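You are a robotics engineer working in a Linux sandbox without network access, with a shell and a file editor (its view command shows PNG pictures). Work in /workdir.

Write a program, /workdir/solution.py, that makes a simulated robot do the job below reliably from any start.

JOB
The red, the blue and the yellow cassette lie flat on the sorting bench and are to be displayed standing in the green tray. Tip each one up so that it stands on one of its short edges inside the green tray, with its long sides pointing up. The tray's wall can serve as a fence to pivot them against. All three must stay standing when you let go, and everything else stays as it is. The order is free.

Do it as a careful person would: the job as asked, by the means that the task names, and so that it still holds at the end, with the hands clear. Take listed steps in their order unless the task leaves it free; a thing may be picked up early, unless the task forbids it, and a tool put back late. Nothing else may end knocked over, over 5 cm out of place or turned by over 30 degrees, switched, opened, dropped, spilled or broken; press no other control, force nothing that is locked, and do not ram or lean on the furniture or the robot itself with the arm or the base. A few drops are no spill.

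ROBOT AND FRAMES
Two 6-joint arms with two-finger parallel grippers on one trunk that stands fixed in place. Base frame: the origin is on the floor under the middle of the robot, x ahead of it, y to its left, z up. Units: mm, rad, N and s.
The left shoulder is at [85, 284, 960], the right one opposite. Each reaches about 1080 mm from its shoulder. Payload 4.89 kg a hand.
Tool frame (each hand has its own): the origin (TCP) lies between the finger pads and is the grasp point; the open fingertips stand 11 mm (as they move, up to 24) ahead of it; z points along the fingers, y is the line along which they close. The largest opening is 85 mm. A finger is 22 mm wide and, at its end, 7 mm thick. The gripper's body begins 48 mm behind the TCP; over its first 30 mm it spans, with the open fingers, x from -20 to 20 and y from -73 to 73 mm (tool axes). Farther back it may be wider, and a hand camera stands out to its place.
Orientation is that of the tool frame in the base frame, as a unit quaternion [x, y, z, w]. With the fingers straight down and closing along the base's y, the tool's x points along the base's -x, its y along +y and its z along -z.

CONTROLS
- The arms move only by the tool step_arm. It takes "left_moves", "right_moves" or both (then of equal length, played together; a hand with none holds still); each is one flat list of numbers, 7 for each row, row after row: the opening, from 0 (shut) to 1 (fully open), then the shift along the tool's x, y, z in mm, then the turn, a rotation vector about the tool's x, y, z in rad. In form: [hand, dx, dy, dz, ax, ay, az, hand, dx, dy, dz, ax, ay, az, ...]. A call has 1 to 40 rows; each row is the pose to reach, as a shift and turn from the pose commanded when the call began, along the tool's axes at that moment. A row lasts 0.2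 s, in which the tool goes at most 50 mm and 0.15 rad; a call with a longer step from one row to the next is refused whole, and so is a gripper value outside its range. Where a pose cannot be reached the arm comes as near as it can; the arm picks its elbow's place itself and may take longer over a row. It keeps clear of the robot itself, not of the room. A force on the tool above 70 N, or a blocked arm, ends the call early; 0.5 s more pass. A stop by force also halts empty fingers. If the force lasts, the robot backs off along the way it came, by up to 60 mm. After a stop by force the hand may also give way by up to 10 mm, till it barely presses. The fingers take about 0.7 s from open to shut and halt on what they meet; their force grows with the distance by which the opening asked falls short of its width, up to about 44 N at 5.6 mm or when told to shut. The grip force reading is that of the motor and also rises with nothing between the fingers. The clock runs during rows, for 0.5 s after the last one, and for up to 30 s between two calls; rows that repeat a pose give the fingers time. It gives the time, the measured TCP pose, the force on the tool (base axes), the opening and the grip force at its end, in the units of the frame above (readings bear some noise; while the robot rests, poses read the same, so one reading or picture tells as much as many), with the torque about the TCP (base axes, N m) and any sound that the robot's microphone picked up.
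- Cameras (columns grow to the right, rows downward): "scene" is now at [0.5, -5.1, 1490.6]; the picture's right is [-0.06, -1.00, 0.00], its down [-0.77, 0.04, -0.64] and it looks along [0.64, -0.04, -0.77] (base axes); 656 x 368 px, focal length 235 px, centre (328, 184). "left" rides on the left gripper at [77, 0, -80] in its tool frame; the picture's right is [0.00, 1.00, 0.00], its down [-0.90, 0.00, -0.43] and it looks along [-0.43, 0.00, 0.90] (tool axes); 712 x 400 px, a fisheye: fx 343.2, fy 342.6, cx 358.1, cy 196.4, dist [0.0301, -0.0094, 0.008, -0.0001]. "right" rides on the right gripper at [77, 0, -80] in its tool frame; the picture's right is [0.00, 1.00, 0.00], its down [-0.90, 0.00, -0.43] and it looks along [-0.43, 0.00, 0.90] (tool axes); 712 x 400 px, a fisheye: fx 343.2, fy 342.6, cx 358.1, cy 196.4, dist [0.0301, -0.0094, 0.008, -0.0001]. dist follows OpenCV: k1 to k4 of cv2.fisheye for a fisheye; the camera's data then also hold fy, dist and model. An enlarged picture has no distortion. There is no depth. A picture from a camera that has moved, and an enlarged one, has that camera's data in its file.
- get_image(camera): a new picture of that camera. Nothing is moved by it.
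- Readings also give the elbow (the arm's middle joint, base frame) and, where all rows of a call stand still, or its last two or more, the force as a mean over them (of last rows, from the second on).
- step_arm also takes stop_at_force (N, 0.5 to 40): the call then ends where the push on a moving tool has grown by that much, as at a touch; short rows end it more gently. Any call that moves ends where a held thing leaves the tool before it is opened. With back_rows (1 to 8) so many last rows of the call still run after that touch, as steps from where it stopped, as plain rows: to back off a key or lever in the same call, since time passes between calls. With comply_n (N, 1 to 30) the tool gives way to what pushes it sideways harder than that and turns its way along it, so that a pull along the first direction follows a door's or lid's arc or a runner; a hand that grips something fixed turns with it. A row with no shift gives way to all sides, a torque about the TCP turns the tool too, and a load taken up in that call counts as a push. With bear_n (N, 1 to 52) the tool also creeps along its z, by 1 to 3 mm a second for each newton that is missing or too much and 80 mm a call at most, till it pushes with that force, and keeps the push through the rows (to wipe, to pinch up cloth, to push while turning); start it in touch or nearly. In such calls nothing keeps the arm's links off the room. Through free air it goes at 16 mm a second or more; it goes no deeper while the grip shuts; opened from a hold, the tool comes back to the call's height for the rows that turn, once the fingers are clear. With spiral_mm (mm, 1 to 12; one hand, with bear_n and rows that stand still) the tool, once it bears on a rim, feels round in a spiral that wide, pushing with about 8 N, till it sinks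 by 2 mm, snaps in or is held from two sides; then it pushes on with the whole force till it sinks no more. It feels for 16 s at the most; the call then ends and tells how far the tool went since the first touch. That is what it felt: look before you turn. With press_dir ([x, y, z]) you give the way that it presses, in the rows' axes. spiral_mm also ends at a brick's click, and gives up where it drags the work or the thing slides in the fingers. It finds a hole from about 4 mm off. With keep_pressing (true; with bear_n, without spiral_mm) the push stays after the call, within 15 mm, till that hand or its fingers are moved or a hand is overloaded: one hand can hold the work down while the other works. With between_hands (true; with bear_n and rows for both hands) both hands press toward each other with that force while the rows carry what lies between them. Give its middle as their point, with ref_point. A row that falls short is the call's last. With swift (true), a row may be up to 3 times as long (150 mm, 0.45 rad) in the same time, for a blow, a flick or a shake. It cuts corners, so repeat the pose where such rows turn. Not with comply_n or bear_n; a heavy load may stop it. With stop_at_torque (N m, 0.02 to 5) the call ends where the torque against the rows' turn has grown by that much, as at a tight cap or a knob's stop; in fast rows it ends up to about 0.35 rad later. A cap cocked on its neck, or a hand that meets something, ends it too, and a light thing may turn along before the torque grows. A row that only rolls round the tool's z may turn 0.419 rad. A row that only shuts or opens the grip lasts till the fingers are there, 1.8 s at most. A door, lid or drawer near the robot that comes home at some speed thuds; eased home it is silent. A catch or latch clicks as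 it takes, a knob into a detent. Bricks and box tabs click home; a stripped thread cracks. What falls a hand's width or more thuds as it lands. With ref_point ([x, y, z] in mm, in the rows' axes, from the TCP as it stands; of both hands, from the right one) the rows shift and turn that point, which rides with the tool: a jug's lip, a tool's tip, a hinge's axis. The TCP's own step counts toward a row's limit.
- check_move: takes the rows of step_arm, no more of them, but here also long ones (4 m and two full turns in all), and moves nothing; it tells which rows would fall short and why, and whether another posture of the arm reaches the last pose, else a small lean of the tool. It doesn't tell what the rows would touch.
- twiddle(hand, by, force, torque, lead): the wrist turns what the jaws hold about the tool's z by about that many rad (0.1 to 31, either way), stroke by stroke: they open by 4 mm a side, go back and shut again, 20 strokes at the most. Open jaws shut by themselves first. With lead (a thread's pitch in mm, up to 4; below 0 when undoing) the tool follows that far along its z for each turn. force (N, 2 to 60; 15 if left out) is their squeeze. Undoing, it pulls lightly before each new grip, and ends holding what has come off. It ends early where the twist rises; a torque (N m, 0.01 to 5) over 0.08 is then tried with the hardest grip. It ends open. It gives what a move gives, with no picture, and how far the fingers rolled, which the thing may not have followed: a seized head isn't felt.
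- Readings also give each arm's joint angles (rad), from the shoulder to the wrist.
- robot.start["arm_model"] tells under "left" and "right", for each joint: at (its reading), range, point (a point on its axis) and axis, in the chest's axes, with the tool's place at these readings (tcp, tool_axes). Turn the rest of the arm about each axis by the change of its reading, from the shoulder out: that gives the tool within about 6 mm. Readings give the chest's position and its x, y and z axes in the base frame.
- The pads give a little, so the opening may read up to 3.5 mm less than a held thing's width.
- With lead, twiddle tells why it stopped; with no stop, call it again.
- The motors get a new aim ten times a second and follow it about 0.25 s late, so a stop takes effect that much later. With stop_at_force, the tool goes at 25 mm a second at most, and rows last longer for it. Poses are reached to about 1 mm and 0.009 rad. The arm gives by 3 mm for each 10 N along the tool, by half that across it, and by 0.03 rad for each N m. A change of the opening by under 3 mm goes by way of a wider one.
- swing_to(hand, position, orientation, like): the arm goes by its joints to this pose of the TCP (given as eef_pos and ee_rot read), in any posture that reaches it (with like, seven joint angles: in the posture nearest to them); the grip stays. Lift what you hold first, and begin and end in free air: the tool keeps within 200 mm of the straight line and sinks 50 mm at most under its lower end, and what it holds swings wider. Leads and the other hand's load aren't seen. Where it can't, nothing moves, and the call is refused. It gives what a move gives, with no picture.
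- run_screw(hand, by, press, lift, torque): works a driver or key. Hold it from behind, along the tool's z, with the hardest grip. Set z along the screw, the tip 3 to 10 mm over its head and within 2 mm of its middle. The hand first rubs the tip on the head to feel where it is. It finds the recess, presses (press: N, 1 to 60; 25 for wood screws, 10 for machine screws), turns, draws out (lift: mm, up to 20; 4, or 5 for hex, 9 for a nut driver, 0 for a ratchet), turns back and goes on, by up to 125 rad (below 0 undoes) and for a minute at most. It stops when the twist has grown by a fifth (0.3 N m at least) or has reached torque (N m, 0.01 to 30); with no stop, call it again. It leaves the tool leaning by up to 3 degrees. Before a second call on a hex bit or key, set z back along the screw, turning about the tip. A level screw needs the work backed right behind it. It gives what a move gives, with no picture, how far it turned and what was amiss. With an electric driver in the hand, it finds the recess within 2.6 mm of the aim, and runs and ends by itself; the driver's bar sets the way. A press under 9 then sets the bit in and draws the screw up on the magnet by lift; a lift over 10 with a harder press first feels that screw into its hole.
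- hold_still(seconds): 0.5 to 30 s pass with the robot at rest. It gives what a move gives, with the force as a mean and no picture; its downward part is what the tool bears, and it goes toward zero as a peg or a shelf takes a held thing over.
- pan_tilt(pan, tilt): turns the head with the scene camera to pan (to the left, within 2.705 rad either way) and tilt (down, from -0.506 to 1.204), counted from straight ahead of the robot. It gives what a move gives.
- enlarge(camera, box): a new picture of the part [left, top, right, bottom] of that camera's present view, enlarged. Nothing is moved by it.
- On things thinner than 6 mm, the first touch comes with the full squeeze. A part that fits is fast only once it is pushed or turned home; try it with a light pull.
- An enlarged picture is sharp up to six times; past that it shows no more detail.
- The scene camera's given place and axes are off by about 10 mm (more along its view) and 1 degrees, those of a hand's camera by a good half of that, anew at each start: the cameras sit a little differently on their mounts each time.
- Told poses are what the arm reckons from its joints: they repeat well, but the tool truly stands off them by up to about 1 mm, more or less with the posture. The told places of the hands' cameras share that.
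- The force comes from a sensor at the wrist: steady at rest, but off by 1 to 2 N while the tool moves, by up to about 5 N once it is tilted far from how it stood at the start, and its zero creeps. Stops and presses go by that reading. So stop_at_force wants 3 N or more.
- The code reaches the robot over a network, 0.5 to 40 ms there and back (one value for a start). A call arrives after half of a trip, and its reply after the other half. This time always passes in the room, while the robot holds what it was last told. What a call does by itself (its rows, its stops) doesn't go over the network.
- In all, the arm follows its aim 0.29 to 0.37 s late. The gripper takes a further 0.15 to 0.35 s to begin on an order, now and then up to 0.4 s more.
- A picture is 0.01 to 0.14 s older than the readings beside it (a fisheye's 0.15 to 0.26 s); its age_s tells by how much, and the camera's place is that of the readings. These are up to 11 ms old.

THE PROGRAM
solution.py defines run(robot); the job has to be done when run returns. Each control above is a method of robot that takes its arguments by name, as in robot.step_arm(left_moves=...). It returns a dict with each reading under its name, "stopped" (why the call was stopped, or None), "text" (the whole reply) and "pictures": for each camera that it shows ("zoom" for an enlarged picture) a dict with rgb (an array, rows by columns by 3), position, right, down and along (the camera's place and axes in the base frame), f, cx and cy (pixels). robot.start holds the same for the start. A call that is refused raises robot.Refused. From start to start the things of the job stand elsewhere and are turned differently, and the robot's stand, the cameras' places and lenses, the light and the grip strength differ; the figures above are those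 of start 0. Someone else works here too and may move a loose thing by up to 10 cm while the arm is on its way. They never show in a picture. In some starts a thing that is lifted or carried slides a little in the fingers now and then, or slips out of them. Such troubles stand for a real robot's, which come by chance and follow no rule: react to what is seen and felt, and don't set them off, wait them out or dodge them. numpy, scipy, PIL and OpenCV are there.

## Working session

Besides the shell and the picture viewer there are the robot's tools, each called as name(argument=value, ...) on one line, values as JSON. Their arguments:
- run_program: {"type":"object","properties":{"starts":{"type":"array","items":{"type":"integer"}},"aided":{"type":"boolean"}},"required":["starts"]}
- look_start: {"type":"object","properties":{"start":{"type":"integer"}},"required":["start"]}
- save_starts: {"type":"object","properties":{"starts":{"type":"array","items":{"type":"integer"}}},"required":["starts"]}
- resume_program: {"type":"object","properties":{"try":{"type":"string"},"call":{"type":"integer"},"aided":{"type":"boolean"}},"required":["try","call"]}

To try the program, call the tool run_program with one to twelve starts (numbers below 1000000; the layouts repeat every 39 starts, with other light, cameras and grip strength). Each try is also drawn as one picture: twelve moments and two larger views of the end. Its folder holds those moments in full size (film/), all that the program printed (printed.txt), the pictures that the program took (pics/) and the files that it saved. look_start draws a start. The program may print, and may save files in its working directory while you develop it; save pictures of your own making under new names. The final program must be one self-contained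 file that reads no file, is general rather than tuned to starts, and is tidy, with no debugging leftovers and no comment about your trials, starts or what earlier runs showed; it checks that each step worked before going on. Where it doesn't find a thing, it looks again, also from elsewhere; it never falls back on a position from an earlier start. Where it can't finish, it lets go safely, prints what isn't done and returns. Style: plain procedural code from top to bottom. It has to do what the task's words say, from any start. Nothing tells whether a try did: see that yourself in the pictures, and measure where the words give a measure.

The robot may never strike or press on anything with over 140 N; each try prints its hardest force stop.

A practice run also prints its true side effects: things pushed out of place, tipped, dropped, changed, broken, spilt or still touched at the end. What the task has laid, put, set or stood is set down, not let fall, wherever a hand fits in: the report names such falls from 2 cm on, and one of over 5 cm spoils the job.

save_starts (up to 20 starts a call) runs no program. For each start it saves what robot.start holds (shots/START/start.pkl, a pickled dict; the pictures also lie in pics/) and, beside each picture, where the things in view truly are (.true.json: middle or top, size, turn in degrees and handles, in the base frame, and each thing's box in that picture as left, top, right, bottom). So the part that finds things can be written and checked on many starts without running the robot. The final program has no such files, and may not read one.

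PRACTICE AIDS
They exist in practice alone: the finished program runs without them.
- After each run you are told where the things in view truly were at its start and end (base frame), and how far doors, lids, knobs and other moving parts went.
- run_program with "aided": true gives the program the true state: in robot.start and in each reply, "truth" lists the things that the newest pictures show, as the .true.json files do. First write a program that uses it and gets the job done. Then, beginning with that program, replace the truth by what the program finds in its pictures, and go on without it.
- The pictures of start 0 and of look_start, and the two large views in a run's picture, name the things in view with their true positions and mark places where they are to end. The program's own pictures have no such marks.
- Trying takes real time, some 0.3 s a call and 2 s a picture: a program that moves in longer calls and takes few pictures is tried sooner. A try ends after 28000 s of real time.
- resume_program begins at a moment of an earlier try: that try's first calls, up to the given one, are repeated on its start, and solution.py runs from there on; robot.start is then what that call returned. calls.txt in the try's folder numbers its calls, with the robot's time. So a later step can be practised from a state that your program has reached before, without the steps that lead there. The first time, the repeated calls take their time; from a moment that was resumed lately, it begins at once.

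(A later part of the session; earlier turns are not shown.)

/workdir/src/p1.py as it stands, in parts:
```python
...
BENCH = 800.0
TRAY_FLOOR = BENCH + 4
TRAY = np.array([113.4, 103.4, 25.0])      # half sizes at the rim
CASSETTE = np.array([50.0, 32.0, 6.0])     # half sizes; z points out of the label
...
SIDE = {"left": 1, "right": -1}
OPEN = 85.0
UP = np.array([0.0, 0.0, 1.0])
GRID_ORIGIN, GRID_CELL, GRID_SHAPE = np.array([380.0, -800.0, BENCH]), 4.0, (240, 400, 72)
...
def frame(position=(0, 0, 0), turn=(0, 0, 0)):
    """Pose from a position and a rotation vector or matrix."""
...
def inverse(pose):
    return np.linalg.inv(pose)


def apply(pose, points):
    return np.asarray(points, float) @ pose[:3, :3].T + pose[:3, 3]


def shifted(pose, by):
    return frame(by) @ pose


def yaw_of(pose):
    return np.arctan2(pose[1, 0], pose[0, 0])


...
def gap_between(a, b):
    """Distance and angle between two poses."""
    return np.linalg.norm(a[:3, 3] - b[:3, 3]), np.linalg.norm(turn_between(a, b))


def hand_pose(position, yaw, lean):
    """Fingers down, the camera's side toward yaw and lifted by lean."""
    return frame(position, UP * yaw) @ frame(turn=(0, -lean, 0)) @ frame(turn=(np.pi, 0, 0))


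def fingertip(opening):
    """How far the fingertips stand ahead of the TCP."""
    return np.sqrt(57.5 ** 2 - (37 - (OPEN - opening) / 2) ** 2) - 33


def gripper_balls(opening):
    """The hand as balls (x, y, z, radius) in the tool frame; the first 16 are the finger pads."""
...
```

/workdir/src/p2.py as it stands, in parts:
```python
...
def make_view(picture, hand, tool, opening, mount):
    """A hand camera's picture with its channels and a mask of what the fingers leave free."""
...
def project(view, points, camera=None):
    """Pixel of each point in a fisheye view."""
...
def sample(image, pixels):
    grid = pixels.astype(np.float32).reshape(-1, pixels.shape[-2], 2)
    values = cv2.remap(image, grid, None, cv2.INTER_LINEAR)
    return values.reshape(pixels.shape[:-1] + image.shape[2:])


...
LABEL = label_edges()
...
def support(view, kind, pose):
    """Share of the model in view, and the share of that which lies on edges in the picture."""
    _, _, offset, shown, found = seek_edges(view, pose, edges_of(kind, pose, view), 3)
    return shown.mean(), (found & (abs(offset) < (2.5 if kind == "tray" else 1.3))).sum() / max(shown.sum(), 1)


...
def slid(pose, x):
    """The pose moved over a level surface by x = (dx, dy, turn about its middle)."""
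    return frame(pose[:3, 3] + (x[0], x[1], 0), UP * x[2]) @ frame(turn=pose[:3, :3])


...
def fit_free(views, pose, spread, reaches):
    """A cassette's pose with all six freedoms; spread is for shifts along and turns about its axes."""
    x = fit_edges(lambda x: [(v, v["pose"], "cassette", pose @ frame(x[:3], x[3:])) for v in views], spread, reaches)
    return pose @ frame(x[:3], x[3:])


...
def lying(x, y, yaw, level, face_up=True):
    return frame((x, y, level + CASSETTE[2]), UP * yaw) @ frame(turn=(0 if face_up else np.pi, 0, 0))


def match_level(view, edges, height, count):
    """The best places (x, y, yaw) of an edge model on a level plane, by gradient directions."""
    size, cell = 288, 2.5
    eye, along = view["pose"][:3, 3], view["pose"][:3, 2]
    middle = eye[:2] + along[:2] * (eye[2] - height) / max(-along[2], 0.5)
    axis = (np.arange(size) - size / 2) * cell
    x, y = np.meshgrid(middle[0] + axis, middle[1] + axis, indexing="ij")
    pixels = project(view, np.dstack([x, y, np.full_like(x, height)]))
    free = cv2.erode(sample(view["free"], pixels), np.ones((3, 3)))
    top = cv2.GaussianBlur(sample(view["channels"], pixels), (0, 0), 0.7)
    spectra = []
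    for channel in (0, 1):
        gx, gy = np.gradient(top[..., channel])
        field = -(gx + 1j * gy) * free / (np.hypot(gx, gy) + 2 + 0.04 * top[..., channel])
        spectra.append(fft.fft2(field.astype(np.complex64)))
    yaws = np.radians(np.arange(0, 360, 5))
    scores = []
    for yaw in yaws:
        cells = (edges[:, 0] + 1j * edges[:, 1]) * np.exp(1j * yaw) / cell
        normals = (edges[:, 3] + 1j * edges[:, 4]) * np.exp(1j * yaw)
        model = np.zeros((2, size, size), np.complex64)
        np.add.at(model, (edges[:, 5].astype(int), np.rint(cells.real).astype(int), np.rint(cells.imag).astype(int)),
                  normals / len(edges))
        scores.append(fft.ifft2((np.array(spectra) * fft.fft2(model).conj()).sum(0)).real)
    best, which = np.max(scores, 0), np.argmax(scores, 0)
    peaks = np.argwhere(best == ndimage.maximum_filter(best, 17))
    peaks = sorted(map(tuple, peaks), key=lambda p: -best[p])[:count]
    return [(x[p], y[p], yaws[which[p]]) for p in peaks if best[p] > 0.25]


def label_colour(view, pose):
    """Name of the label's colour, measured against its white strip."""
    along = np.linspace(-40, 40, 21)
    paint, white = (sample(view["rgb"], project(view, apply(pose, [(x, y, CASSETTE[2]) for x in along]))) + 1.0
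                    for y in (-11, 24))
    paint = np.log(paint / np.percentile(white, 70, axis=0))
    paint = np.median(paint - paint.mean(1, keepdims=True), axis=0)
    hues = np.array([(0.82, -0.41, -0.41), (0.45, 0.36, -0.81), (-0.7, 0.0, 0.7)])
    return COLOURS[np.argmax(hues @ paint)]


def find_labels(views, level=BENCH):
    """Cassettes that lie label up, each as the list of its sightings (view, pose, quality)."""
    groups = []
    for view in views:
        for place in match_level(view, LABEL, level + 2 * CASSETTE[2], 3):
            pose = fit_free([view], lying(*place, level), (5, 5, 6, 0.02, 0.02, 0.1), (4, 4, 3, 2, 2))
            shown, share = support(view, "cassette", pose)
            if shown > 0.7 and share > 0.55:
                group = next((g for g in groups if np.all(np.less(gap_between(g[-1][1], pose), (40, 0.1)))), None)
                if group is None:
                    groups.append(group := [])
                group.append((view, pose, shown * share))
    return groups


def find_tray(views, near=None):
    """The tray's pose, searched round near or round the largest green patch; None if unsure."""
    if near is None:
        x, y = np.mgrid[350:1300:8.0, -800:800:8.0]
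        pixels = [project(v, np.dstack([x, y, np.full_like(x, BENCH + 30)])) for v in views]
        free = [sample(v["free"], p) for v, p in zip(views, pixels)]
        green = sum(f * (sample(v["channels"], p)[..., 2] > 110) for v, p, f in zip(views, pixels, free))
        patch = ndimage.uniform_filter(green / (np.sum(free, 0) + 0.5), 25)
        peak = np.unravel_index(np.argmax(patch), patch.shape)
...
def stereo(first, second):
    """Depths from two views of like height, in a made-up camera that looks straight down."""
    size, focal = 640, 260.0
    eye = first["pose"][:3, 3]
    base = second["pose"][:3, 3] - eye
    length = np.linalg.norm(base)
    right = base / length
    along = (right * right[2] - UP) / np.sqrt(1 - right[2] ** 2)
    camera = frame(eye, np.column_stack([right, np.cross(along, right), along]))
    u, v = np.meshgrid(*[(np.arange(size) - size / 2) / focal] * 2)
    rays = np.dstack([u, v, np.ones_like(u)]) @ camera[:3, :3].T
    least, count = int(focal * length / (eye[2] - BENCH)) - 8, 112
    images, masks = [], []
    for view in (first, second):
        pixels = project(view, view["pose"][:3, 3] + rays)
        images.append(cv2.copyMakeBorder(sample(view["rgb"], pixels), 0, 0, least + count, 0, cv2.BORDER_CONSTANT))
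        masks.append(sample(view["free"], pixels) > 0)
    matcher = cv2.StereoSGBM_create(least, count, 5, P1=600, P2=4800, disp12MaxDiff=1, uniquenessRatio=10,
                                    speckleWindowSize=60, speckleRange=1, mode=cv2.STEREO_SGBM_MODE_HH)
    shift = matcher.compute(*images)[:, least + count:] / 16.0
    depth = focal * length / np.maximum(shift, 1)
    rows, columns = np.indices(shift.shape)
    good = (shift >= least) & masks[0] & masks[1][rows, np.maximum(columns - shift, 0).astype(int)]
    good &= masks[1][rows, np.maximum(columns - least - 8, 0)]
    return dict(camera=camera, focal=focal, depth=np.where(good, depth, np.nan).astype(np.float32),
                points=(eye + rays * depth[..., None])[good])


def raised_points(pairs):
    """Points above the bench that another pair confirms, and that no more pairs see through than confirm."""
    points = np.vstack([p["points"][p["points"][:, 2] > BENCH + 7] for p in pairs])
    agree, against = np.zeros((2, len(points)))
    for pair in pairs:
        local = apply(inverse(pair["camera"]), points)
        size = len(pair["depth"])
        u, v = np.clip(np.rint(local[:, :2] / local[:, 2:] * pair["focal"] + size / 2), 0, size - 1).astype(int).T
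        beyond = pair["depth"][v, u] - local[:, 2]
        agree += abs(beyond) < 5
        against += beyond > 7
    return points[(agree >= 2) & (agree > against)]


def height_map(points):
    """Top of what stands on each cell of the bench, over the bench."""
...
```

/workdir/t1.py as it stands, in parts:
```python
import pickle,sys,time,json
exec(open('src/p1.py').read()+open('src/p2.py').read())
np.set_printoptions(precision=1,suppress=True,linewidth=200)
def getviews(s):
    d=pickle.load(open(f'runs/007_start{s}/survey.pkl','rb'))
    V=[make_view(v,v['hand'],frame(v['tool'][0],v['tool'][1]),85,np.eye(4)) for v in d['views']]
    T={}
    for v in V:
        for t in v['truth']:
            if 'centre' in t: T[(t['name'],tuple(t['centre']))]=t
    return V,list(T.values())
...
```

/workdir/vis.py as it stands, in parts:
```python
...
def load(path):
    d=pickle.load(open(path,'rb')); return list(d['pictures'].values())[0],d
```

View /workdir/v/c3.png

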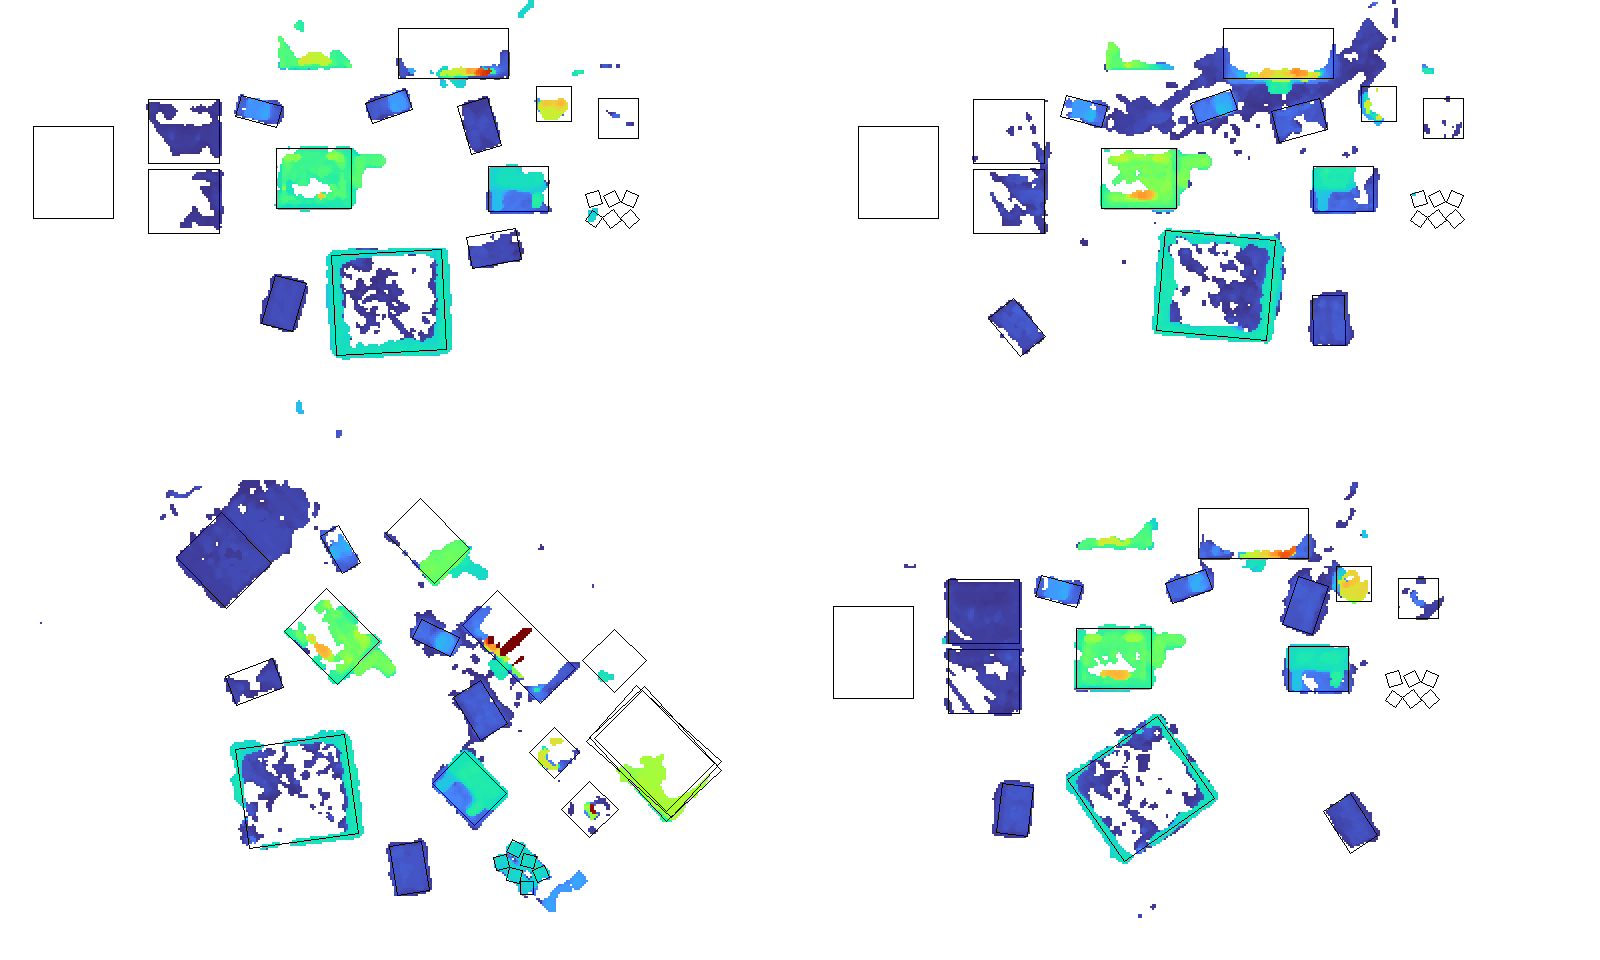

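```bash
cd /workdir && python3 - <<'E'
s=open('src/p2.py').read()
i=s.index('def match_level');j=s.index('def label_colour')
s=s[:i]+'''def match_plane(view, edges, plane, count, size=288):
    """The best poses of an edge model that lies in a plane, judged by the directions of gradients."""
    cell = 2.5
    x, y = np.meshgrid(*[(np.arange(size) - size / 2) * cell] * 2, indexing="ij")
    pixels = project(view, apply(plane, np.dstack([x, y, np.full_like(x, edges[0, 2])])))
    free = cv2.erode(sample(view["free"], pixels), np.ones((3, 3)))
    flat = cv2.GaussianBlur(sample(view["channels"], pixels), (0, 0), 0.7)
    spectra = []
    for channel in (0, 1):
        gx, gy = np.gradient(flat[..., channel])
        field = -(gx + 1j * gy) * free / (np.hypot(gx, gy) + 2 + 0.04 * flat[..., channel])
        spectra.append(fft.fft2(field.astype(np.complex64)))
    turns = np.radians(np.arange(0, 360, 5))
    scores = []
    for turn in turns:
        cells = (edges[:, 0] + 1j * edges[:, 1]) * np.exp(1j * turn) / cell
        normals = (edges[:, 3] + 1j * edges[:, 4]) * np.exp(1j * turn)
        model = np.zeros((2, size, size), np.complex64)
        np.add.at(model, (edges[:, 5].astype(int), np.rint(cells.real).astype(int), np.rint(cells.imag).astype(int)),
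                  normals / len(edges))
        scores.append(fft.ifft2((np.array(spectra) * fft.fft2(model).conj()).sum(0)).real)
    best, which = np.max(scores, 0), np.argmax(scores, 0)
    peaks = np.argwhere(best == ndimage.maximum_filter(best, 17))
    peaks = sorted(map(tuple, peaks), key=lambda p: -best[p])[:count]
    return [plane @ frame((x[p], y[p], 0), UP * turns[which[p]]) for p in peaks if best[p] > 0.25]


'''+s[j:]
i=s.index('def find_labels');j=s.index('def find_tray')
s=s[:i]+'''def find_labels(views):
    """Cassettes that lie label up, each as the list of its sightings (view, pose, quality), best first."""
    groups = []
    for view in views:
        eye, along = view["pose"][:3, 3], view["pose"][:3, 2]
        middle = eye + along * (eye[2] - BENCH) / max(-along[2], 0.5)
        for pose in match_plane(view, LABEL, lying(middle[0], middle[1], 0, BENCH), 3):
            pose = fit_free([view], pose, (5, 5, 6, 0.02, 0.02, 0.1), (4, 4, 3, 2, 2))
            shown, share = support(view, "cassette", pose)
            if shown > 0.7 and share > 0.55:
                group = next((g for g in groups if np.all(np.less(gap_between(g[-1][1], pose), (40, 0.15)))), None)
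                if group is None:
                    groups.append(group := [])
                group.append((view, pose, shown * share))
    return sorted(groups, key=lambda group: -sum(quality for _, _, quality in group))


'''+s[j:]
s=s.replace('''    depth = focal * length / np.maximum(shift, 1)
    rows''','''    rows''').replace('''    return dict(camera=camera, focal''','''    over_bench = (shift - focal * length * rays[..., 2] / (BENCH - eye[2]))[good]
    terms, tilt = np.dstack([u, v, np.ones_like(u)]), np.zeros(3)
    for band in (3, 2, 1, 0.6):
        on_bench = abs(over_bench - terms[good] @ tilt) < band
        tilt = np.linalg.lstsq(terms[good][on_bench], over_bench[on_bench], rcond=None)[0]
    depth = focal * length / np.maximum(shift - terms @ tilt, 1)
    return dict(camera=camera, focal''').replace('BENCH + 7]','BENCH + 6]')
s+='''
def bench_map(pairs):
    """Cells that lie on the bench and not at its edge."""
    points = np.vstack([p["points"][abs(p["points"][:, 2] - BENCH) < 3] for p in pairs])
    edges = [origin + GRID_CELL * (np.arange(n + 1) - 0.5) for origin, n in zip(GRID_ORIGIN, GRID_SHAPE[:2])]
    seen = ndimage.binary_opening(np.histogram2d(points[:, 0], points[:, 1], edges)[0] >= 3, np.ones((7, 7)))
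    bench = np.zeros(GRID_SHAPE[:2], np.uint8)
    cv2.fillConvexPoly(bench, cv2.convexHull(np.argwhere(seen)[:, ::-1].astype(np.int32)), 1)
    return ndimage.binary_erosion(bench, iterations=5)

'''
open('src/p2.py','w').write(s)
E
cat > src/p3.py <<'E'

# ---------------------------------------------------------------- the arms

UPPER_ARM, FOREARM, WRIST_OFFSET, WRIST_LINK, HAND_LENGTH = 425.0, 392.0, 134.0, 100.0, 242.0
JOINT_LOW = np.array([-2.9, -1.6, 0.0, -1.1, 0.4, -2.95])
JOINT_HIGH = np.array([2.9, 1.9, 2.7, 4.6, 2.75, 2.95])


def dot(a, b):
    return (a * b).sum(-1)


def arm_chain(hand, joints):
    """Tool poses, and balls round the forearm and wrist, for arrays of joint angles."""
    s, q = SIDE[hand], joints[..., None]
    ahead = np.cos(q[..., 0, :]) * (1, 0, 0) - s * np.sin(q[..., 0, :]) * (0, 1, 0)
    across = np.cross(UP, ahead)
    upper, fore, link = (ahead * np.sin(a) + UP * np.cos(a) for a in (
        q[..., 1, :], q[..., 1, :] + q[..., 2, :], q[..., 1, :] + q[..., 2, :] - q[..., 3, :] + np.pi / 2))
    elbow = (60, 420 * s, 960) + UPPER_ARM * upper
    first = elbow + FOREARM * fore
    second = first - s * WRIST_OFFSET * across
    z = np.cross(across, link) * np.sin(q[..., 4, :]) - s * across * np.cos(q[..., 4, :])
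    x = s * np.cross(z, link) * np.sin(q[..., 5, :]) - link * np.cos(q[..., 5, :])
    poses = np.zeros(joints.shape[:-1] + (4, 4))
    poses[..., :3, :] = np.stack([x, np.cross(z, x), z, second + WRIST_LINK * link + HAND_LENGTH * z], -1)
    poses[..., 3, 3] = 1
    centres = [first - length * fore for length in (0, 60, 120, 190)]
    centres += [first + s * 20 * across, (first + second) / 2, second - 25 * link, second + 35 * link]
    return poses, np.stack(centres, -2)


def arm_joints(hand, poses):
    """Joint angles for arrays of tool poses, and the slack in mm: below zero, out of reach."""
    s, x, z = SIDE[hand], poses[..., :3, 0], poses[..., :3, 2]
    wrist = poses[..., :3, 3] - HAND_LENGTH * z - (60, 420 * s, 960)
    radius = np.maximum(np.hypot(wrist[..., 0], wrist[..., 1]), WRIST_OFFSET)
    heading = np.arctan2(wrist[..., 1], wrist[..., 0]) + s * np.arcsin(WRIST_OFFSET / radius)
    ahead = np.stack([np.cos(heading), np.sin(heading), 0 * heading], -1)
    across = np.cross(UP, ahead)
    link = np.cross(z, across)
    sine = np.linalg.norm(link, axis=-1) + 1e-9
    link /= sine[..., None]
    out, high = dot(wrist - WRIST_LINK * link, ahead), (wrist - WRIST_LINK * link)[..., 2]
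    span = np.hypot(out, high)
    elbow = np.arccos(np.clip((span ** 2 - UPPER_ARM ** 2 - FOREARM ** 2) / (2 * UPPER_ARM * FOREARM), -1, 1))
    shoulder = np.arctan2(out, high) - np.arctan2(FOREARM * np.sin(elbow), UPPER_ARM + FOREARM * np.cos(elbow))
    joints = np.stack([-s * heading, shoulder, elbow, shoulder + elbow + np.arctan2(link[..., 2], dot(link, ahead)),
                       np.arctan2(sine, -s * dot(z, across)),
                       s * np.arctan2(dot(x, np.cross(z, link)), -dot(x, link))], -1)
    in_range = 100 * np.minimum(joints - JOINT_LOW, JOINT_HIGH - joints).min(-1)
    return joints, np.minimum(np.minimum(UPPER_ARM + FOREARM - 7 - span, in_range), wrist[..., 0] - 220)


# ---------------------------------------------------------------- room to move

CASSETTE_BALLS = np.array([(x, y, 0, 6) for x in np.linspace(-45, 45, 6) for y in np.linspace(-27, 27, 4)])


def ball_centres(poses, balls):
    return np.einsum("...ij,bj->...bi", poses[..., :3, :3], balls[:, :3]) + poses[..., None, :3, 3]


def grid_cells(points):
    cells = np.rint((points - GRID_ORIGIN) / GRID_CELL).astype(int)
    return tuple(np.moveaxis(np.clip(cells, 0, np.array(GRID_SHAPE) - 1), -1, 0))


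def box_distance(points, pose, half):
    outside = abs(apply(inverse(pose), points)) - half
    return np.linalg.norm(np.maximum(outside, 0), axis=-1) + np.minimum(outside.max(-1), 0)


def distance_field(heights, boxes):
    """Distance from each grid point to the clutter, leaving out the boxes (pose, half sizes)."""
    cells = np.moveaxis(np.indices(heights.shape), 0, -1) * GRID_CELL @ np.eye(2, 3) + GRID_ORIGIN
    heights = heights.copy()
    for pose, half in boxes:
        tops = cells + np.minimum(heights, 2 * (pose[2, 3] - BENCH))[..., None] * UP
        heights[box_distance(tops, pose, half) < 11] = 0
    solid = GRID_CELL * np.arange(GRID_SHAPE[2]) < heights[..., None]
    return (ndimage.distance_transform_edt(~solid) * GRID_CELL).astype(np.float32)


def distance(job, points, without):
    """Distance from points to the clutter, the tray's walls and all cassettes but one."""
    local = abs(apply(inverse(job.tray), points)) - TRAY
    rim = np.hypot(*np.moveaxis(np.maximum(local[..., :2], 0), -1, 0)) + np.minimum(local[..., :2].max(-1), 0)
    wall = np.hypot(np.maximum(abs(rim + 3.7) - 3.7, 0), np.maximum(local[..., 2], 0))
    nearest = np.minimum(job.field[grid_cells(points)] + np.maximum(points[..., 2] - BENCH - 284, 0), wall)
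    for colour, pose in job.cassettes.items():
        if colour != without:
            nearest = np.minimum(nearest, box_distance(points, pose, CASSETTE))
    return nearest


def cassette_room(job, poses, colour):
    return distance(job, ball_centres(poses, CASSETTE_BALLS), colour).min(-1) - CASSETTE[2]


def arm_room(job, hand, poses, opening, colour=None):
    """Free room round the hand and arm at these tool poses; under -20 where out of reach."""
    joints, slack = arm_joints(hand, poses)
    room = slack - 20
    within = slack >= 0
    balls = gripper_balls(opening)
    arm = arm_chain(hand, joints[within])[1]
    centres = np.concatenate([ball_centres(poses[within], balls), arm], -2)
    radii = np.concatenate([balls[:, 3], np.full(arm.shape[-2], 54.0)])
    over_bench = centres[..., 2] - BENCH + np.where(np.arange(len(radii)) < 16, 25, 0)
    room[within] = np.maximum((np.minimum(distance(job, centres, colour), over_bench) - radii).min(-1), -20)
    return room


# ---------------------------------------------------------------- plans

def plan_path(job, hand, goal, colour=None, held=None):
    """Tool poses along the lowest way through joint space that keeps clear, and its room."""
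    def raised(pose, by):
        inward = (60, 420 * SIDE[hand], pose[2, 3]) - pose[:3, 3]
        options = np.array([shifted(pose, by * UP + share * inward) for share in np.linspace(0, 0.3, 16)])
        joints, slack = arm_joints(hand, options)
        return joints[np.argmax(slack >= 0)]

    start = tool_pose(job, hand)
    ends = arm_joints(hand, np.array([start, goal]))[0]
    best = None, -np.inf
    for height in (0, 930, 970, 1010, 1060, 1120):
        stops = [ends[0], *(raised(p, height - p[2, 3]) for p in (start, goal) if p[2, 3] < height), ends[1]]
        poses = arm_chain(hand, np.vstack([np.linspace(a, b, 60) for a, b in zip(stops, stops[1:])]))[0]
        room = arm_room(job, hand, poses, job.opening[hand] if held is None else 2 * CASSETTE[1], colour)
        lowest = poses[:, 2, 3] - 20
        if held is not None:
            room = np.minimum(room, cassette_room(job, poses @ held, colour))
            lowest = ball_centres(poses @ held, CASSETTE_BALLS)[..., 2].min(-1) - CASSETTE[2]
        room = np.minimum(room, lowest - BENCH - 2 * TRAY[2] + 10)
        from_ends = np.minimum(*(np.linalg.norm(poses[:, :3, 3] - p[:3, 3], axis=1) for p in (start, goal)))
        spare = (room - np.minimum(min(room[0], room[-1]) - 4 + 0.2 * from_ends, 28)).min()
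        if spare > best[1]:
            best = poses, spare, room.min() - min(room[0], room[-1], 5)
        if spare >= 0:
            break
    return best[0], best[2]


def face_up(pose):
    """The same box with its z on the upper side."""
    return pose if pose[2, 2] >= 0 else pose @ frame(turn=(np.pi, 0, 0))


def tip_pose(x, height, yaw, lean, opening):
    """The leaning hand whose fingertips' lowest edge is at (x, 0, height)."""
    return hand_pose((x, 0, height), yaw, lean) @ frame((11 * np.sign(lean), 0, -fingertip(opening)))


def grasp_choices(leans, insets, skews):
    """Tool poses in a cassette's frame that grip it across its width, and a cost for each."""
    choices, costs = [], []
    for end, lean, inset, skew in itertools.product((0, np.pi), leans, insets, skews):
        choices.append(frame(turn=UP * end) @ tip_pose(-inset, 1.8 - CASSETTE[2], np.radians(skew), np.radians(lean),
                                                       2 * CASSETTE[1]))
        costs.append(0.3 * abs(lean - 45) + 0.25 * abs(inset - 25) + 0.5 * abs(skew))
    return np.array(choices), np.array(costs)


def hover_over(tools):
    """The tool drawn back and up."""
    hover = tools.copy()
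    hover[..., :3, 3] += 45 * UP - 25 * tools[..., :3, 2]
    return hover


def grasp_room(job, hand, tools, colour):
    return np.minimum(arm_room(job, hand, tools, OPEN, colour), arm_room(job, hand, hover_over(tools), OPEN, colour))


def gripped(held):
    """Where the closing fingers put a cassette: square to them and midway between them."""
    y = np.array([0.0, np.sign(held[1, 1]), 0.0])
    z = held[:3, 2] * (1, 0, 1) / np.hypot(held[0, 2], held[2, 2])
    return frame(held[:3, 3] * (1, 0, 1), np.column_stack([np.cross(y, z), y, z]))


def upright(held, x, y, facing):
    """A held cassette standing on the tray's floor, gripped end up, the hand on the side of facing."""
    grip_side = apply(inverse(held), (0, 0, -100))
    long_axis = UP * np.sign(grip_side[0])
    normal = np.array([np.cos(facing), np.sin(facing), 0]) * np.sign(grip_side[2])
    return frame((x, y, TRAY_FLOOR + CASSETTE[0]), np.column_stack([long_axis, np.cross(normal, long_axis), normal]))


def stands_in_tray(job, pose):
    return (abs(pose[2, 0]) > np.cos(np.radians(6)) and abs(pose[2, 3] - TRAY_FLOOR - CASSETTE[0]) < 8
            and np.all(abs(apply(inverse(job.tray), pose[:3, 3]))[:2] < TRAY[:2] - 10))


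def plan_stand(job, hand, held, colour):
    """The best place to stand a held cassette, and its room. The tray fills from the back."""
    done = sum(stands_in_tray(job, pose) for other, pose in job.cassettes.items() if other != colour)
    away = (yaw_of(job.tray) + np.pi / 4) % (np.pi / 2) - np.pi / 4
    places, costs = [], []
    for turn in np.radians(np.arange(-180, 180, 15)):
        stand = upright(held, 0, 0, away + np.pi + turn)
        for x, y in itertools.product(np.linspace(-72, 72, 9), np.linspace(-72, 72, 9)):
            places.append(stand.copy())
            places[-1][:2, 3] = job.tray[:2, 3] + (x * np.cos(away) - y * np.sin(away), x * np.sin(away) + y * np.cos(away))
            costs.append(0.25 * abs(x - 54 + 54 * done) + 0.08 * abs(y - 36 * (-1) ** done) + 8 * abs(turn))
    places = np.array(places)
    tools = places @ inverse(held)
    room = np.minimum(grasp_room(job, hand, tools, colour), cassette_room(job, places, colour) - 5)
    room = np.minimum(room, arm_room(job, hand, shifted(tools, OVER_RIM * UP), OPEN, colour))
    best = np.argmax(np.minimum(room, 20) + 3 * np.minimum(room, 8) - costs)
    return places[best], room[best]


def plan_grasp(job, colour):
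    """The hand and tool pose with the most room both for the grasp and in the tray, and that room."""
    pose = job.cassettes[colour]
    choices, costs = grasp_choices((30, 35, 40, 45, 50), (15, 25, 32), (0, -6, 6, -12, 12))
    tools = face_up(pose) @ choices
    options = []
    for hand in SIDE:
        room = grasp_room(job, hand, tools, colour)
        score = np.minimum(room, 20) + 3 * np.minimum(room, 8) - costs + 0.01 * SIDE[hand] * pose[1, 3]
        for failed_hand, failed in job.failed:
            score -= 15 * (failed_hand == hand) * (abs(tools - failed)[:, :3].max((1, 2)) < 8)
        options += [(score[i], room[i], hand, tools[i]) for i in range(len(tools))]
    best = None
    for score, room, hand, tool in sorted(options, key=lambda o: -o[0])[:12]:
        if best and score <= best[0]:
            break
        in_tray = plan_stand(job, hand, gripped(inverse(tool) @ pose), colour)[1]
        score -= 0.5 * max(15 - in_tray, 0) + 3 * max(8 - in_tray, 0)
        if not best or score > best[0]:
            best = score, hand, tool, min(room, in_tray)
    return best[1:]


def plan_slide(job, colour):
    """A stroke with the fingertips on the cassette that leaves it easier to grasp: hand, opening, tool poses."""
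    pose = face_up(job.cassettes[colour])
    steps = np.arange(-150, 151, 25)
    moves = np.array([(x, y, turn) for x in steps for y in steps for turn in np.radians(np.arange(-60, 61, 15))
                      if np.hypot(x, y) <= 150])
    ways = np.array([[slid(pose, move * share) for share in np.linspace(0, 1, 7)] for move in moves])
    room = cassette_room(job, ways, colour)
    on_bench = job.bench[grid_cells(ball_centres(ways[:, -1], CASSETTE_BALLS))[:2]].all(-1)
    free = (room.min(1) >= np.minimum(room[:, 0] - 2, 10)) & (on_bench | ~moves.any(1))
    moves, ways = moves[free], ways[free]
    choices, costs = grasp_choices((35, 45), (25,), (0,))
    worth = np.max([np.minimum(grasp_room(job, hand, ways[:, -1, None] @ choices, colour), 25) - costs
                    for hand in SIDE], axis=(0, 2))
    worth -= worth[~moves.any(1)] + 0.04 * np.hypot(moves[:, 0], moves[:, 1]) + 2 * abs(moves[:, 2])

    best, best_score = None, 2
    for opening, spots in ((70, [(0, 0), (0, -12), (0, 12)]), (20, [(0, 0), (-25, 0), (25, 0), (0, -12), (0, 12)])):
        presses = np.array([frame((*spot, 0)) @ tip_pose(0, CASSETTE[2], np.radians(yaw), np.radians(lean), opening)
                            for spot in spots for yaw in range(0, 360, 15) for lean in (-30, -12, 12, 25, 35, 45)])
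        pads = ball_centres(presses, gripper_balls(opening)[:4])
        edge = presses[:, :3, 3] + fingertip(opening) * presses[:, :3, 2]
        edge -= 11 * np.sign(presses[:, 2, :1]) * presses[:, :3, 0]
        reach = abs(edge[:, :2]) + abs(pads[:, 1, :2] - pads[:, 0, :2]) / 2
        presses = presses[np.all(reach < CASSETTE[:2] - 6, axis=1)]
        for hand in SIDE:
            tools = pose @ presses
            first = np.minimum(*(arm_room(job, hand, t, opening, colour) for t in (tools, hover_over(tools))))
            usable = presses[first > 6]
            for i in np.argsort(-worth):
                if worth[i] <= best_score or not len(usable):
                    break
                if moves[i, 2] and opening < 70:
                    continue
                strokes = ways[i] @ usable[:, None]
                room = arm_room(job, hand, np.concatenate([strokes, hover_over(strokes[:, -1:])], 1), opening, colour).min(1)
                score = worth[i] - 0.6 * np.maximum(22 - room, 0) - 0.05 * np.linalg.norm(usable[:, :2, 3], axis=1)
                k = np.argmax(np.where(room > 6, score, -np.inf))
                if room[k] > 6 and score[k] > best_score:
                    best, best_score = (hand, opening, strokes[k], ways[i, -1]), score[k]
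    return best

E
sed -i 's/^OPEN = 85.0/OPEN = 85.0\nOVER_RIM = 70.0                            # a cassette comes in this high over the tray'"'"'s floor/' src/p1.py
cat > t7.py <<'E'
from t1 import *
from types import SimpleNamespace
exec(open('src/p3.py').read())
import t1
for s in map(int,sys.argv[1:]):
    V,T=getviews(s); M=pickle.load(open(f'runs/007_start{s}/mount.pkl','rb'))
    V=[make_view(v,v['hand'],v['tool'],85,M[v['hand']]) for v in V if v['kind']!='cal']
    pairs=[stereo(a,b) for a,b in zip(V,V[1:]) if a['kind']==b['kind'] and a['hand']==b['hand']]
    H=height_map(raised_points(pairs))
    job=SimpleNamespace(failed=[],bench=bench_map(pairs))
    cs=sorted([t for t in T if t['name']=='cassette'],key=lambda t:-t['centre'][0])
    job.cassettes={i:frame(t['centre'],UP*np.radians(t['yaw'])) for i,t in enumerate(cs)}
    t=[t for t in T if t['name']=='tray'][0]; job.tray=frame(t['centre'],UP*np.radians(t['yaw']))
    job.field=distance_field(H,[(job.tray,TRAY)]+[(p,CASSETTE) for p in job.cassettes.values()])
    pickle.dump((job,H),open(f'runs/007_start{s}/job.pkl','wb'))
E
cat > t8.py <<'E'
from t1 import *
from types import SimpleNamespace
exec(open('src/p3.py').read())
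for s in map(int,sys.argv[1:]):
    job,H=pickle.load(open(f'runs/007_start{s}/job.pkl','rb'))
    print('start',s)
    for c in range(3):
        for k in range(4):
            t=time.time();hand,tool,room=plan_grasp(job,c)
            p=job.cassettes[c]
            print('  ',c,p[:2,3],round(np.degrees(yaw_of(p))),hand,'lean',round(np.degrees(np.arcsin(tool[2,0]))),'yaw',round(np.degrees(yaw_of(tool))),'room',round(room,1),'t',round(time.time()-t,1),end=' ')
            if room>=10: break
            t=time.time();b=plan_slide(job,c)
            if b is None: print('no slide');break
            print('slide',b[0],b[1],round(np.degrees(np.arcsin(b[2][0][2,0]))),round(np.degrees(yaw_of(b[2][0]))),'room',arm_room(job,b[0],b[2],b[1],c).min().round(1),round(time.time()-t,1)); job.cassettes[c]=b[3]
        pl,r=plan_stand(job,hand,gripped(inverse(tool)@job.cassettes[c]),c); job.cassettes[c]=pl
        print('stand',pl[:2,3]-job.tray[:2,3],round(np.degrees(np.arctan2(pl[1,2],pl[0,2]))),round(r,1))
E
python3 t7.py 0 3 4 8 10 20 21 30 31 37; python3 t8.py 0 3 4 8 10 20 21 30 31 37
```

```text
start 0
   0 [903.  26.] -83 right lean 35 yaw 97 room 14.0 t 0.2 stand [25.5 44.1] 135 22.2
   1 [ 757. -252.] -153 right lean 35 yaw -153 room 9.0 t 0.2 slide left 20 25 -93 room 27.0 0.6
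   1 [ 707. -277.] -153 right lean 45 yaw 27 room 19.7 t 0.2 stand [  9.3 -34.8] -150 19.7
   2 [729. 489.] -68 left lean 45 yaw 106 room 18.7 t 0.2 stand [-61.5  20.8] -165 31.0
start 3
   0 [1086. -161.] -164 right lean 30 yaw 22 room 5.0 t 0.1 slide right 20 35 31 room 12.4 0.4
   0 [1086. -211.] -164 right lean 30 yaw 16 room 9.0 t 0.1 no slide
stand [34.1 37.8] 123 20.5
   1 [ 841. -190.] 100 right lean 40 yaw 100 room 11.0 t 0.2 stand [  1.9 -36. ] -162 19.7
   2 [731. 230.] 164 left lean 40 yaw -16 room 6.6 t 0.2 no slide
stand [-55.8  33.1] -177 28.7
start 4
   0 [1073. -217.] -121 right lean 40 yaw 47 room -3.0 t 0.2 no slide
stand [47.7 44. ] -141 19.6
   1 [ 777. -397.] 111 right lean 45 yaw 111 room 22.0 t 0.2 stand [  5.6 -35.6] -171 22.0
   2 [757. 188.] -132 left lean 45 yaw -126 room 10.5 t 0.2 stand [-59.   27.1] -171 22.0
start 8
   0 [1072. -113.] -154 right lean 30 yaw 26 room 10.9 t 0.1 stand [74.3 30.9] 176 10.9
   1 [ 815. -282.] -12 right lean 45 yaw -12 room 9.0 t 0.2 slide right 70 35 48 room 23.9 0.5
   1 [ 740. -257.] -27 right lean 45 yaw -27 room 30.0 t 0.2 stand [ -2.5 -35.9] 176 30.0
   2 [735. 254.] -91 left lean 45 yaw -91 room 28.6 t 0.2 stand [-51.4  39.7] 176 30.0
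start 10
   0 [ 950. -141.] 7 right lean 30 yaw -5 room 14.6 t 0.1 stand [37.8 34.1] 117 19.2
   1 [768. 471.] 144 left lean 45 yaw -36 room 19.7 t 0.1 stand [ -1.9 -36. ] -168 19.7
   2 [ 686. -355.] 102 right lean 45 yaw 102 room 30.0 t 0.2 stand [-52.   38.8] 177 30.0
start 20
   0 [1097. -201.] -75 right lean 50 yaw -63 room -132.9 t 0.1 slide right 20 45 -15 room 6.3 0.4
   0 [ 997. -126.] -75 left lean 50 yaw -63 room -31.4 t 0.1 slide right 70 25 30 room 31.6 0.4
   0 [ 997. -151.] -45 right lean 40 yaw -45 room 17.5 t 0.1 stand [56.9 31.2] -155 17.5
   1 [ 697. -260.] -179 right lean 40 yaw -173 room 14.0 t 0.1 stand [ -3.1 -35.9] 175 32.0
   2 [683. 364.] -140 left lean 45 yaw -140 room 30.0 t 0.1 stand [-50.7  40.6] 175 30.0
start 21
   0 [934. 289.] 111 left lean 45 yaw -69 room 23.4 t 0.2 stand [48.5 43.2] -172 23.4
   1 [ 877. -163.] -148 right lean 45 yaw 38 room -8.4 t 0.1 slide right 70 25 -73 room 24.8 0.5
   1 [ 852. -138.] -103 left lean 45 yaw -103 room 22.3 t 0.2 stand [  5.  -35.6] -172 30.0
   2 [561. -21.] 9 right lean 45 yaw 9 room 22.3 t 0.1 stand [-58.5  28.1] -172 30.0
start 30
   0 [1078. -165.] 69 right lean 50 yaw 57 room -4.0 t 0.1 slide right 70 45 -6 room 17.1 0.4
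   0 [ 953. -115.] 24 right lean 45 yaw 24 room 22.0 t 0.1 stand [26.7 59.1] -148 22.0
   1 [ 818. -136.] 111 right lean 45 yaw 111 room 22.0 t 0.1 stand [ 19.1 -30.5] -148 22.0
   2 [676. 395.] -81 left lean 45 yaw -81 room 22.0 t 0.2 stand [-64.9   1.9] -148 22.0
start 31
   0 [1087. -213.] -18 right lean 35 yaw -12 room 1.0 t 0.1 no slide
stand [38.3 70.8] -145 11.9
   1 [678. 368.] 173 left lean 40 yaw -7 room 21.1 t 0.2 stand [ 20.6 -29.5] -145 28.3
   2 [ 651. -303.] -147 right lean 45 yaw 33 room 6.6 t 0.1 slide left 20 25 -102 room 25.2 0.7
   2 [ 751. -228.] -147 right lean 45 yaw 33 room 29.1 t 0.1 stand [-64.9  -1.5] -145 30.0
start 37
   0 [1081. -199.] 18 right lean 30 yaw 18 room 5.6 t 0.1 no slide
stand [15.7 48.4] 147 20.5
   1 [ 849. -271.] 96 right lean 45 yaw 96 room 17.0 t 0.1 stand [ 16.3 -32.1] -138 19.7
   2 [704. 389.] -99 left lean 45 yaw 81 room 30.0 t 0.2 stand [-64.5   7.6] -153 30.0
```

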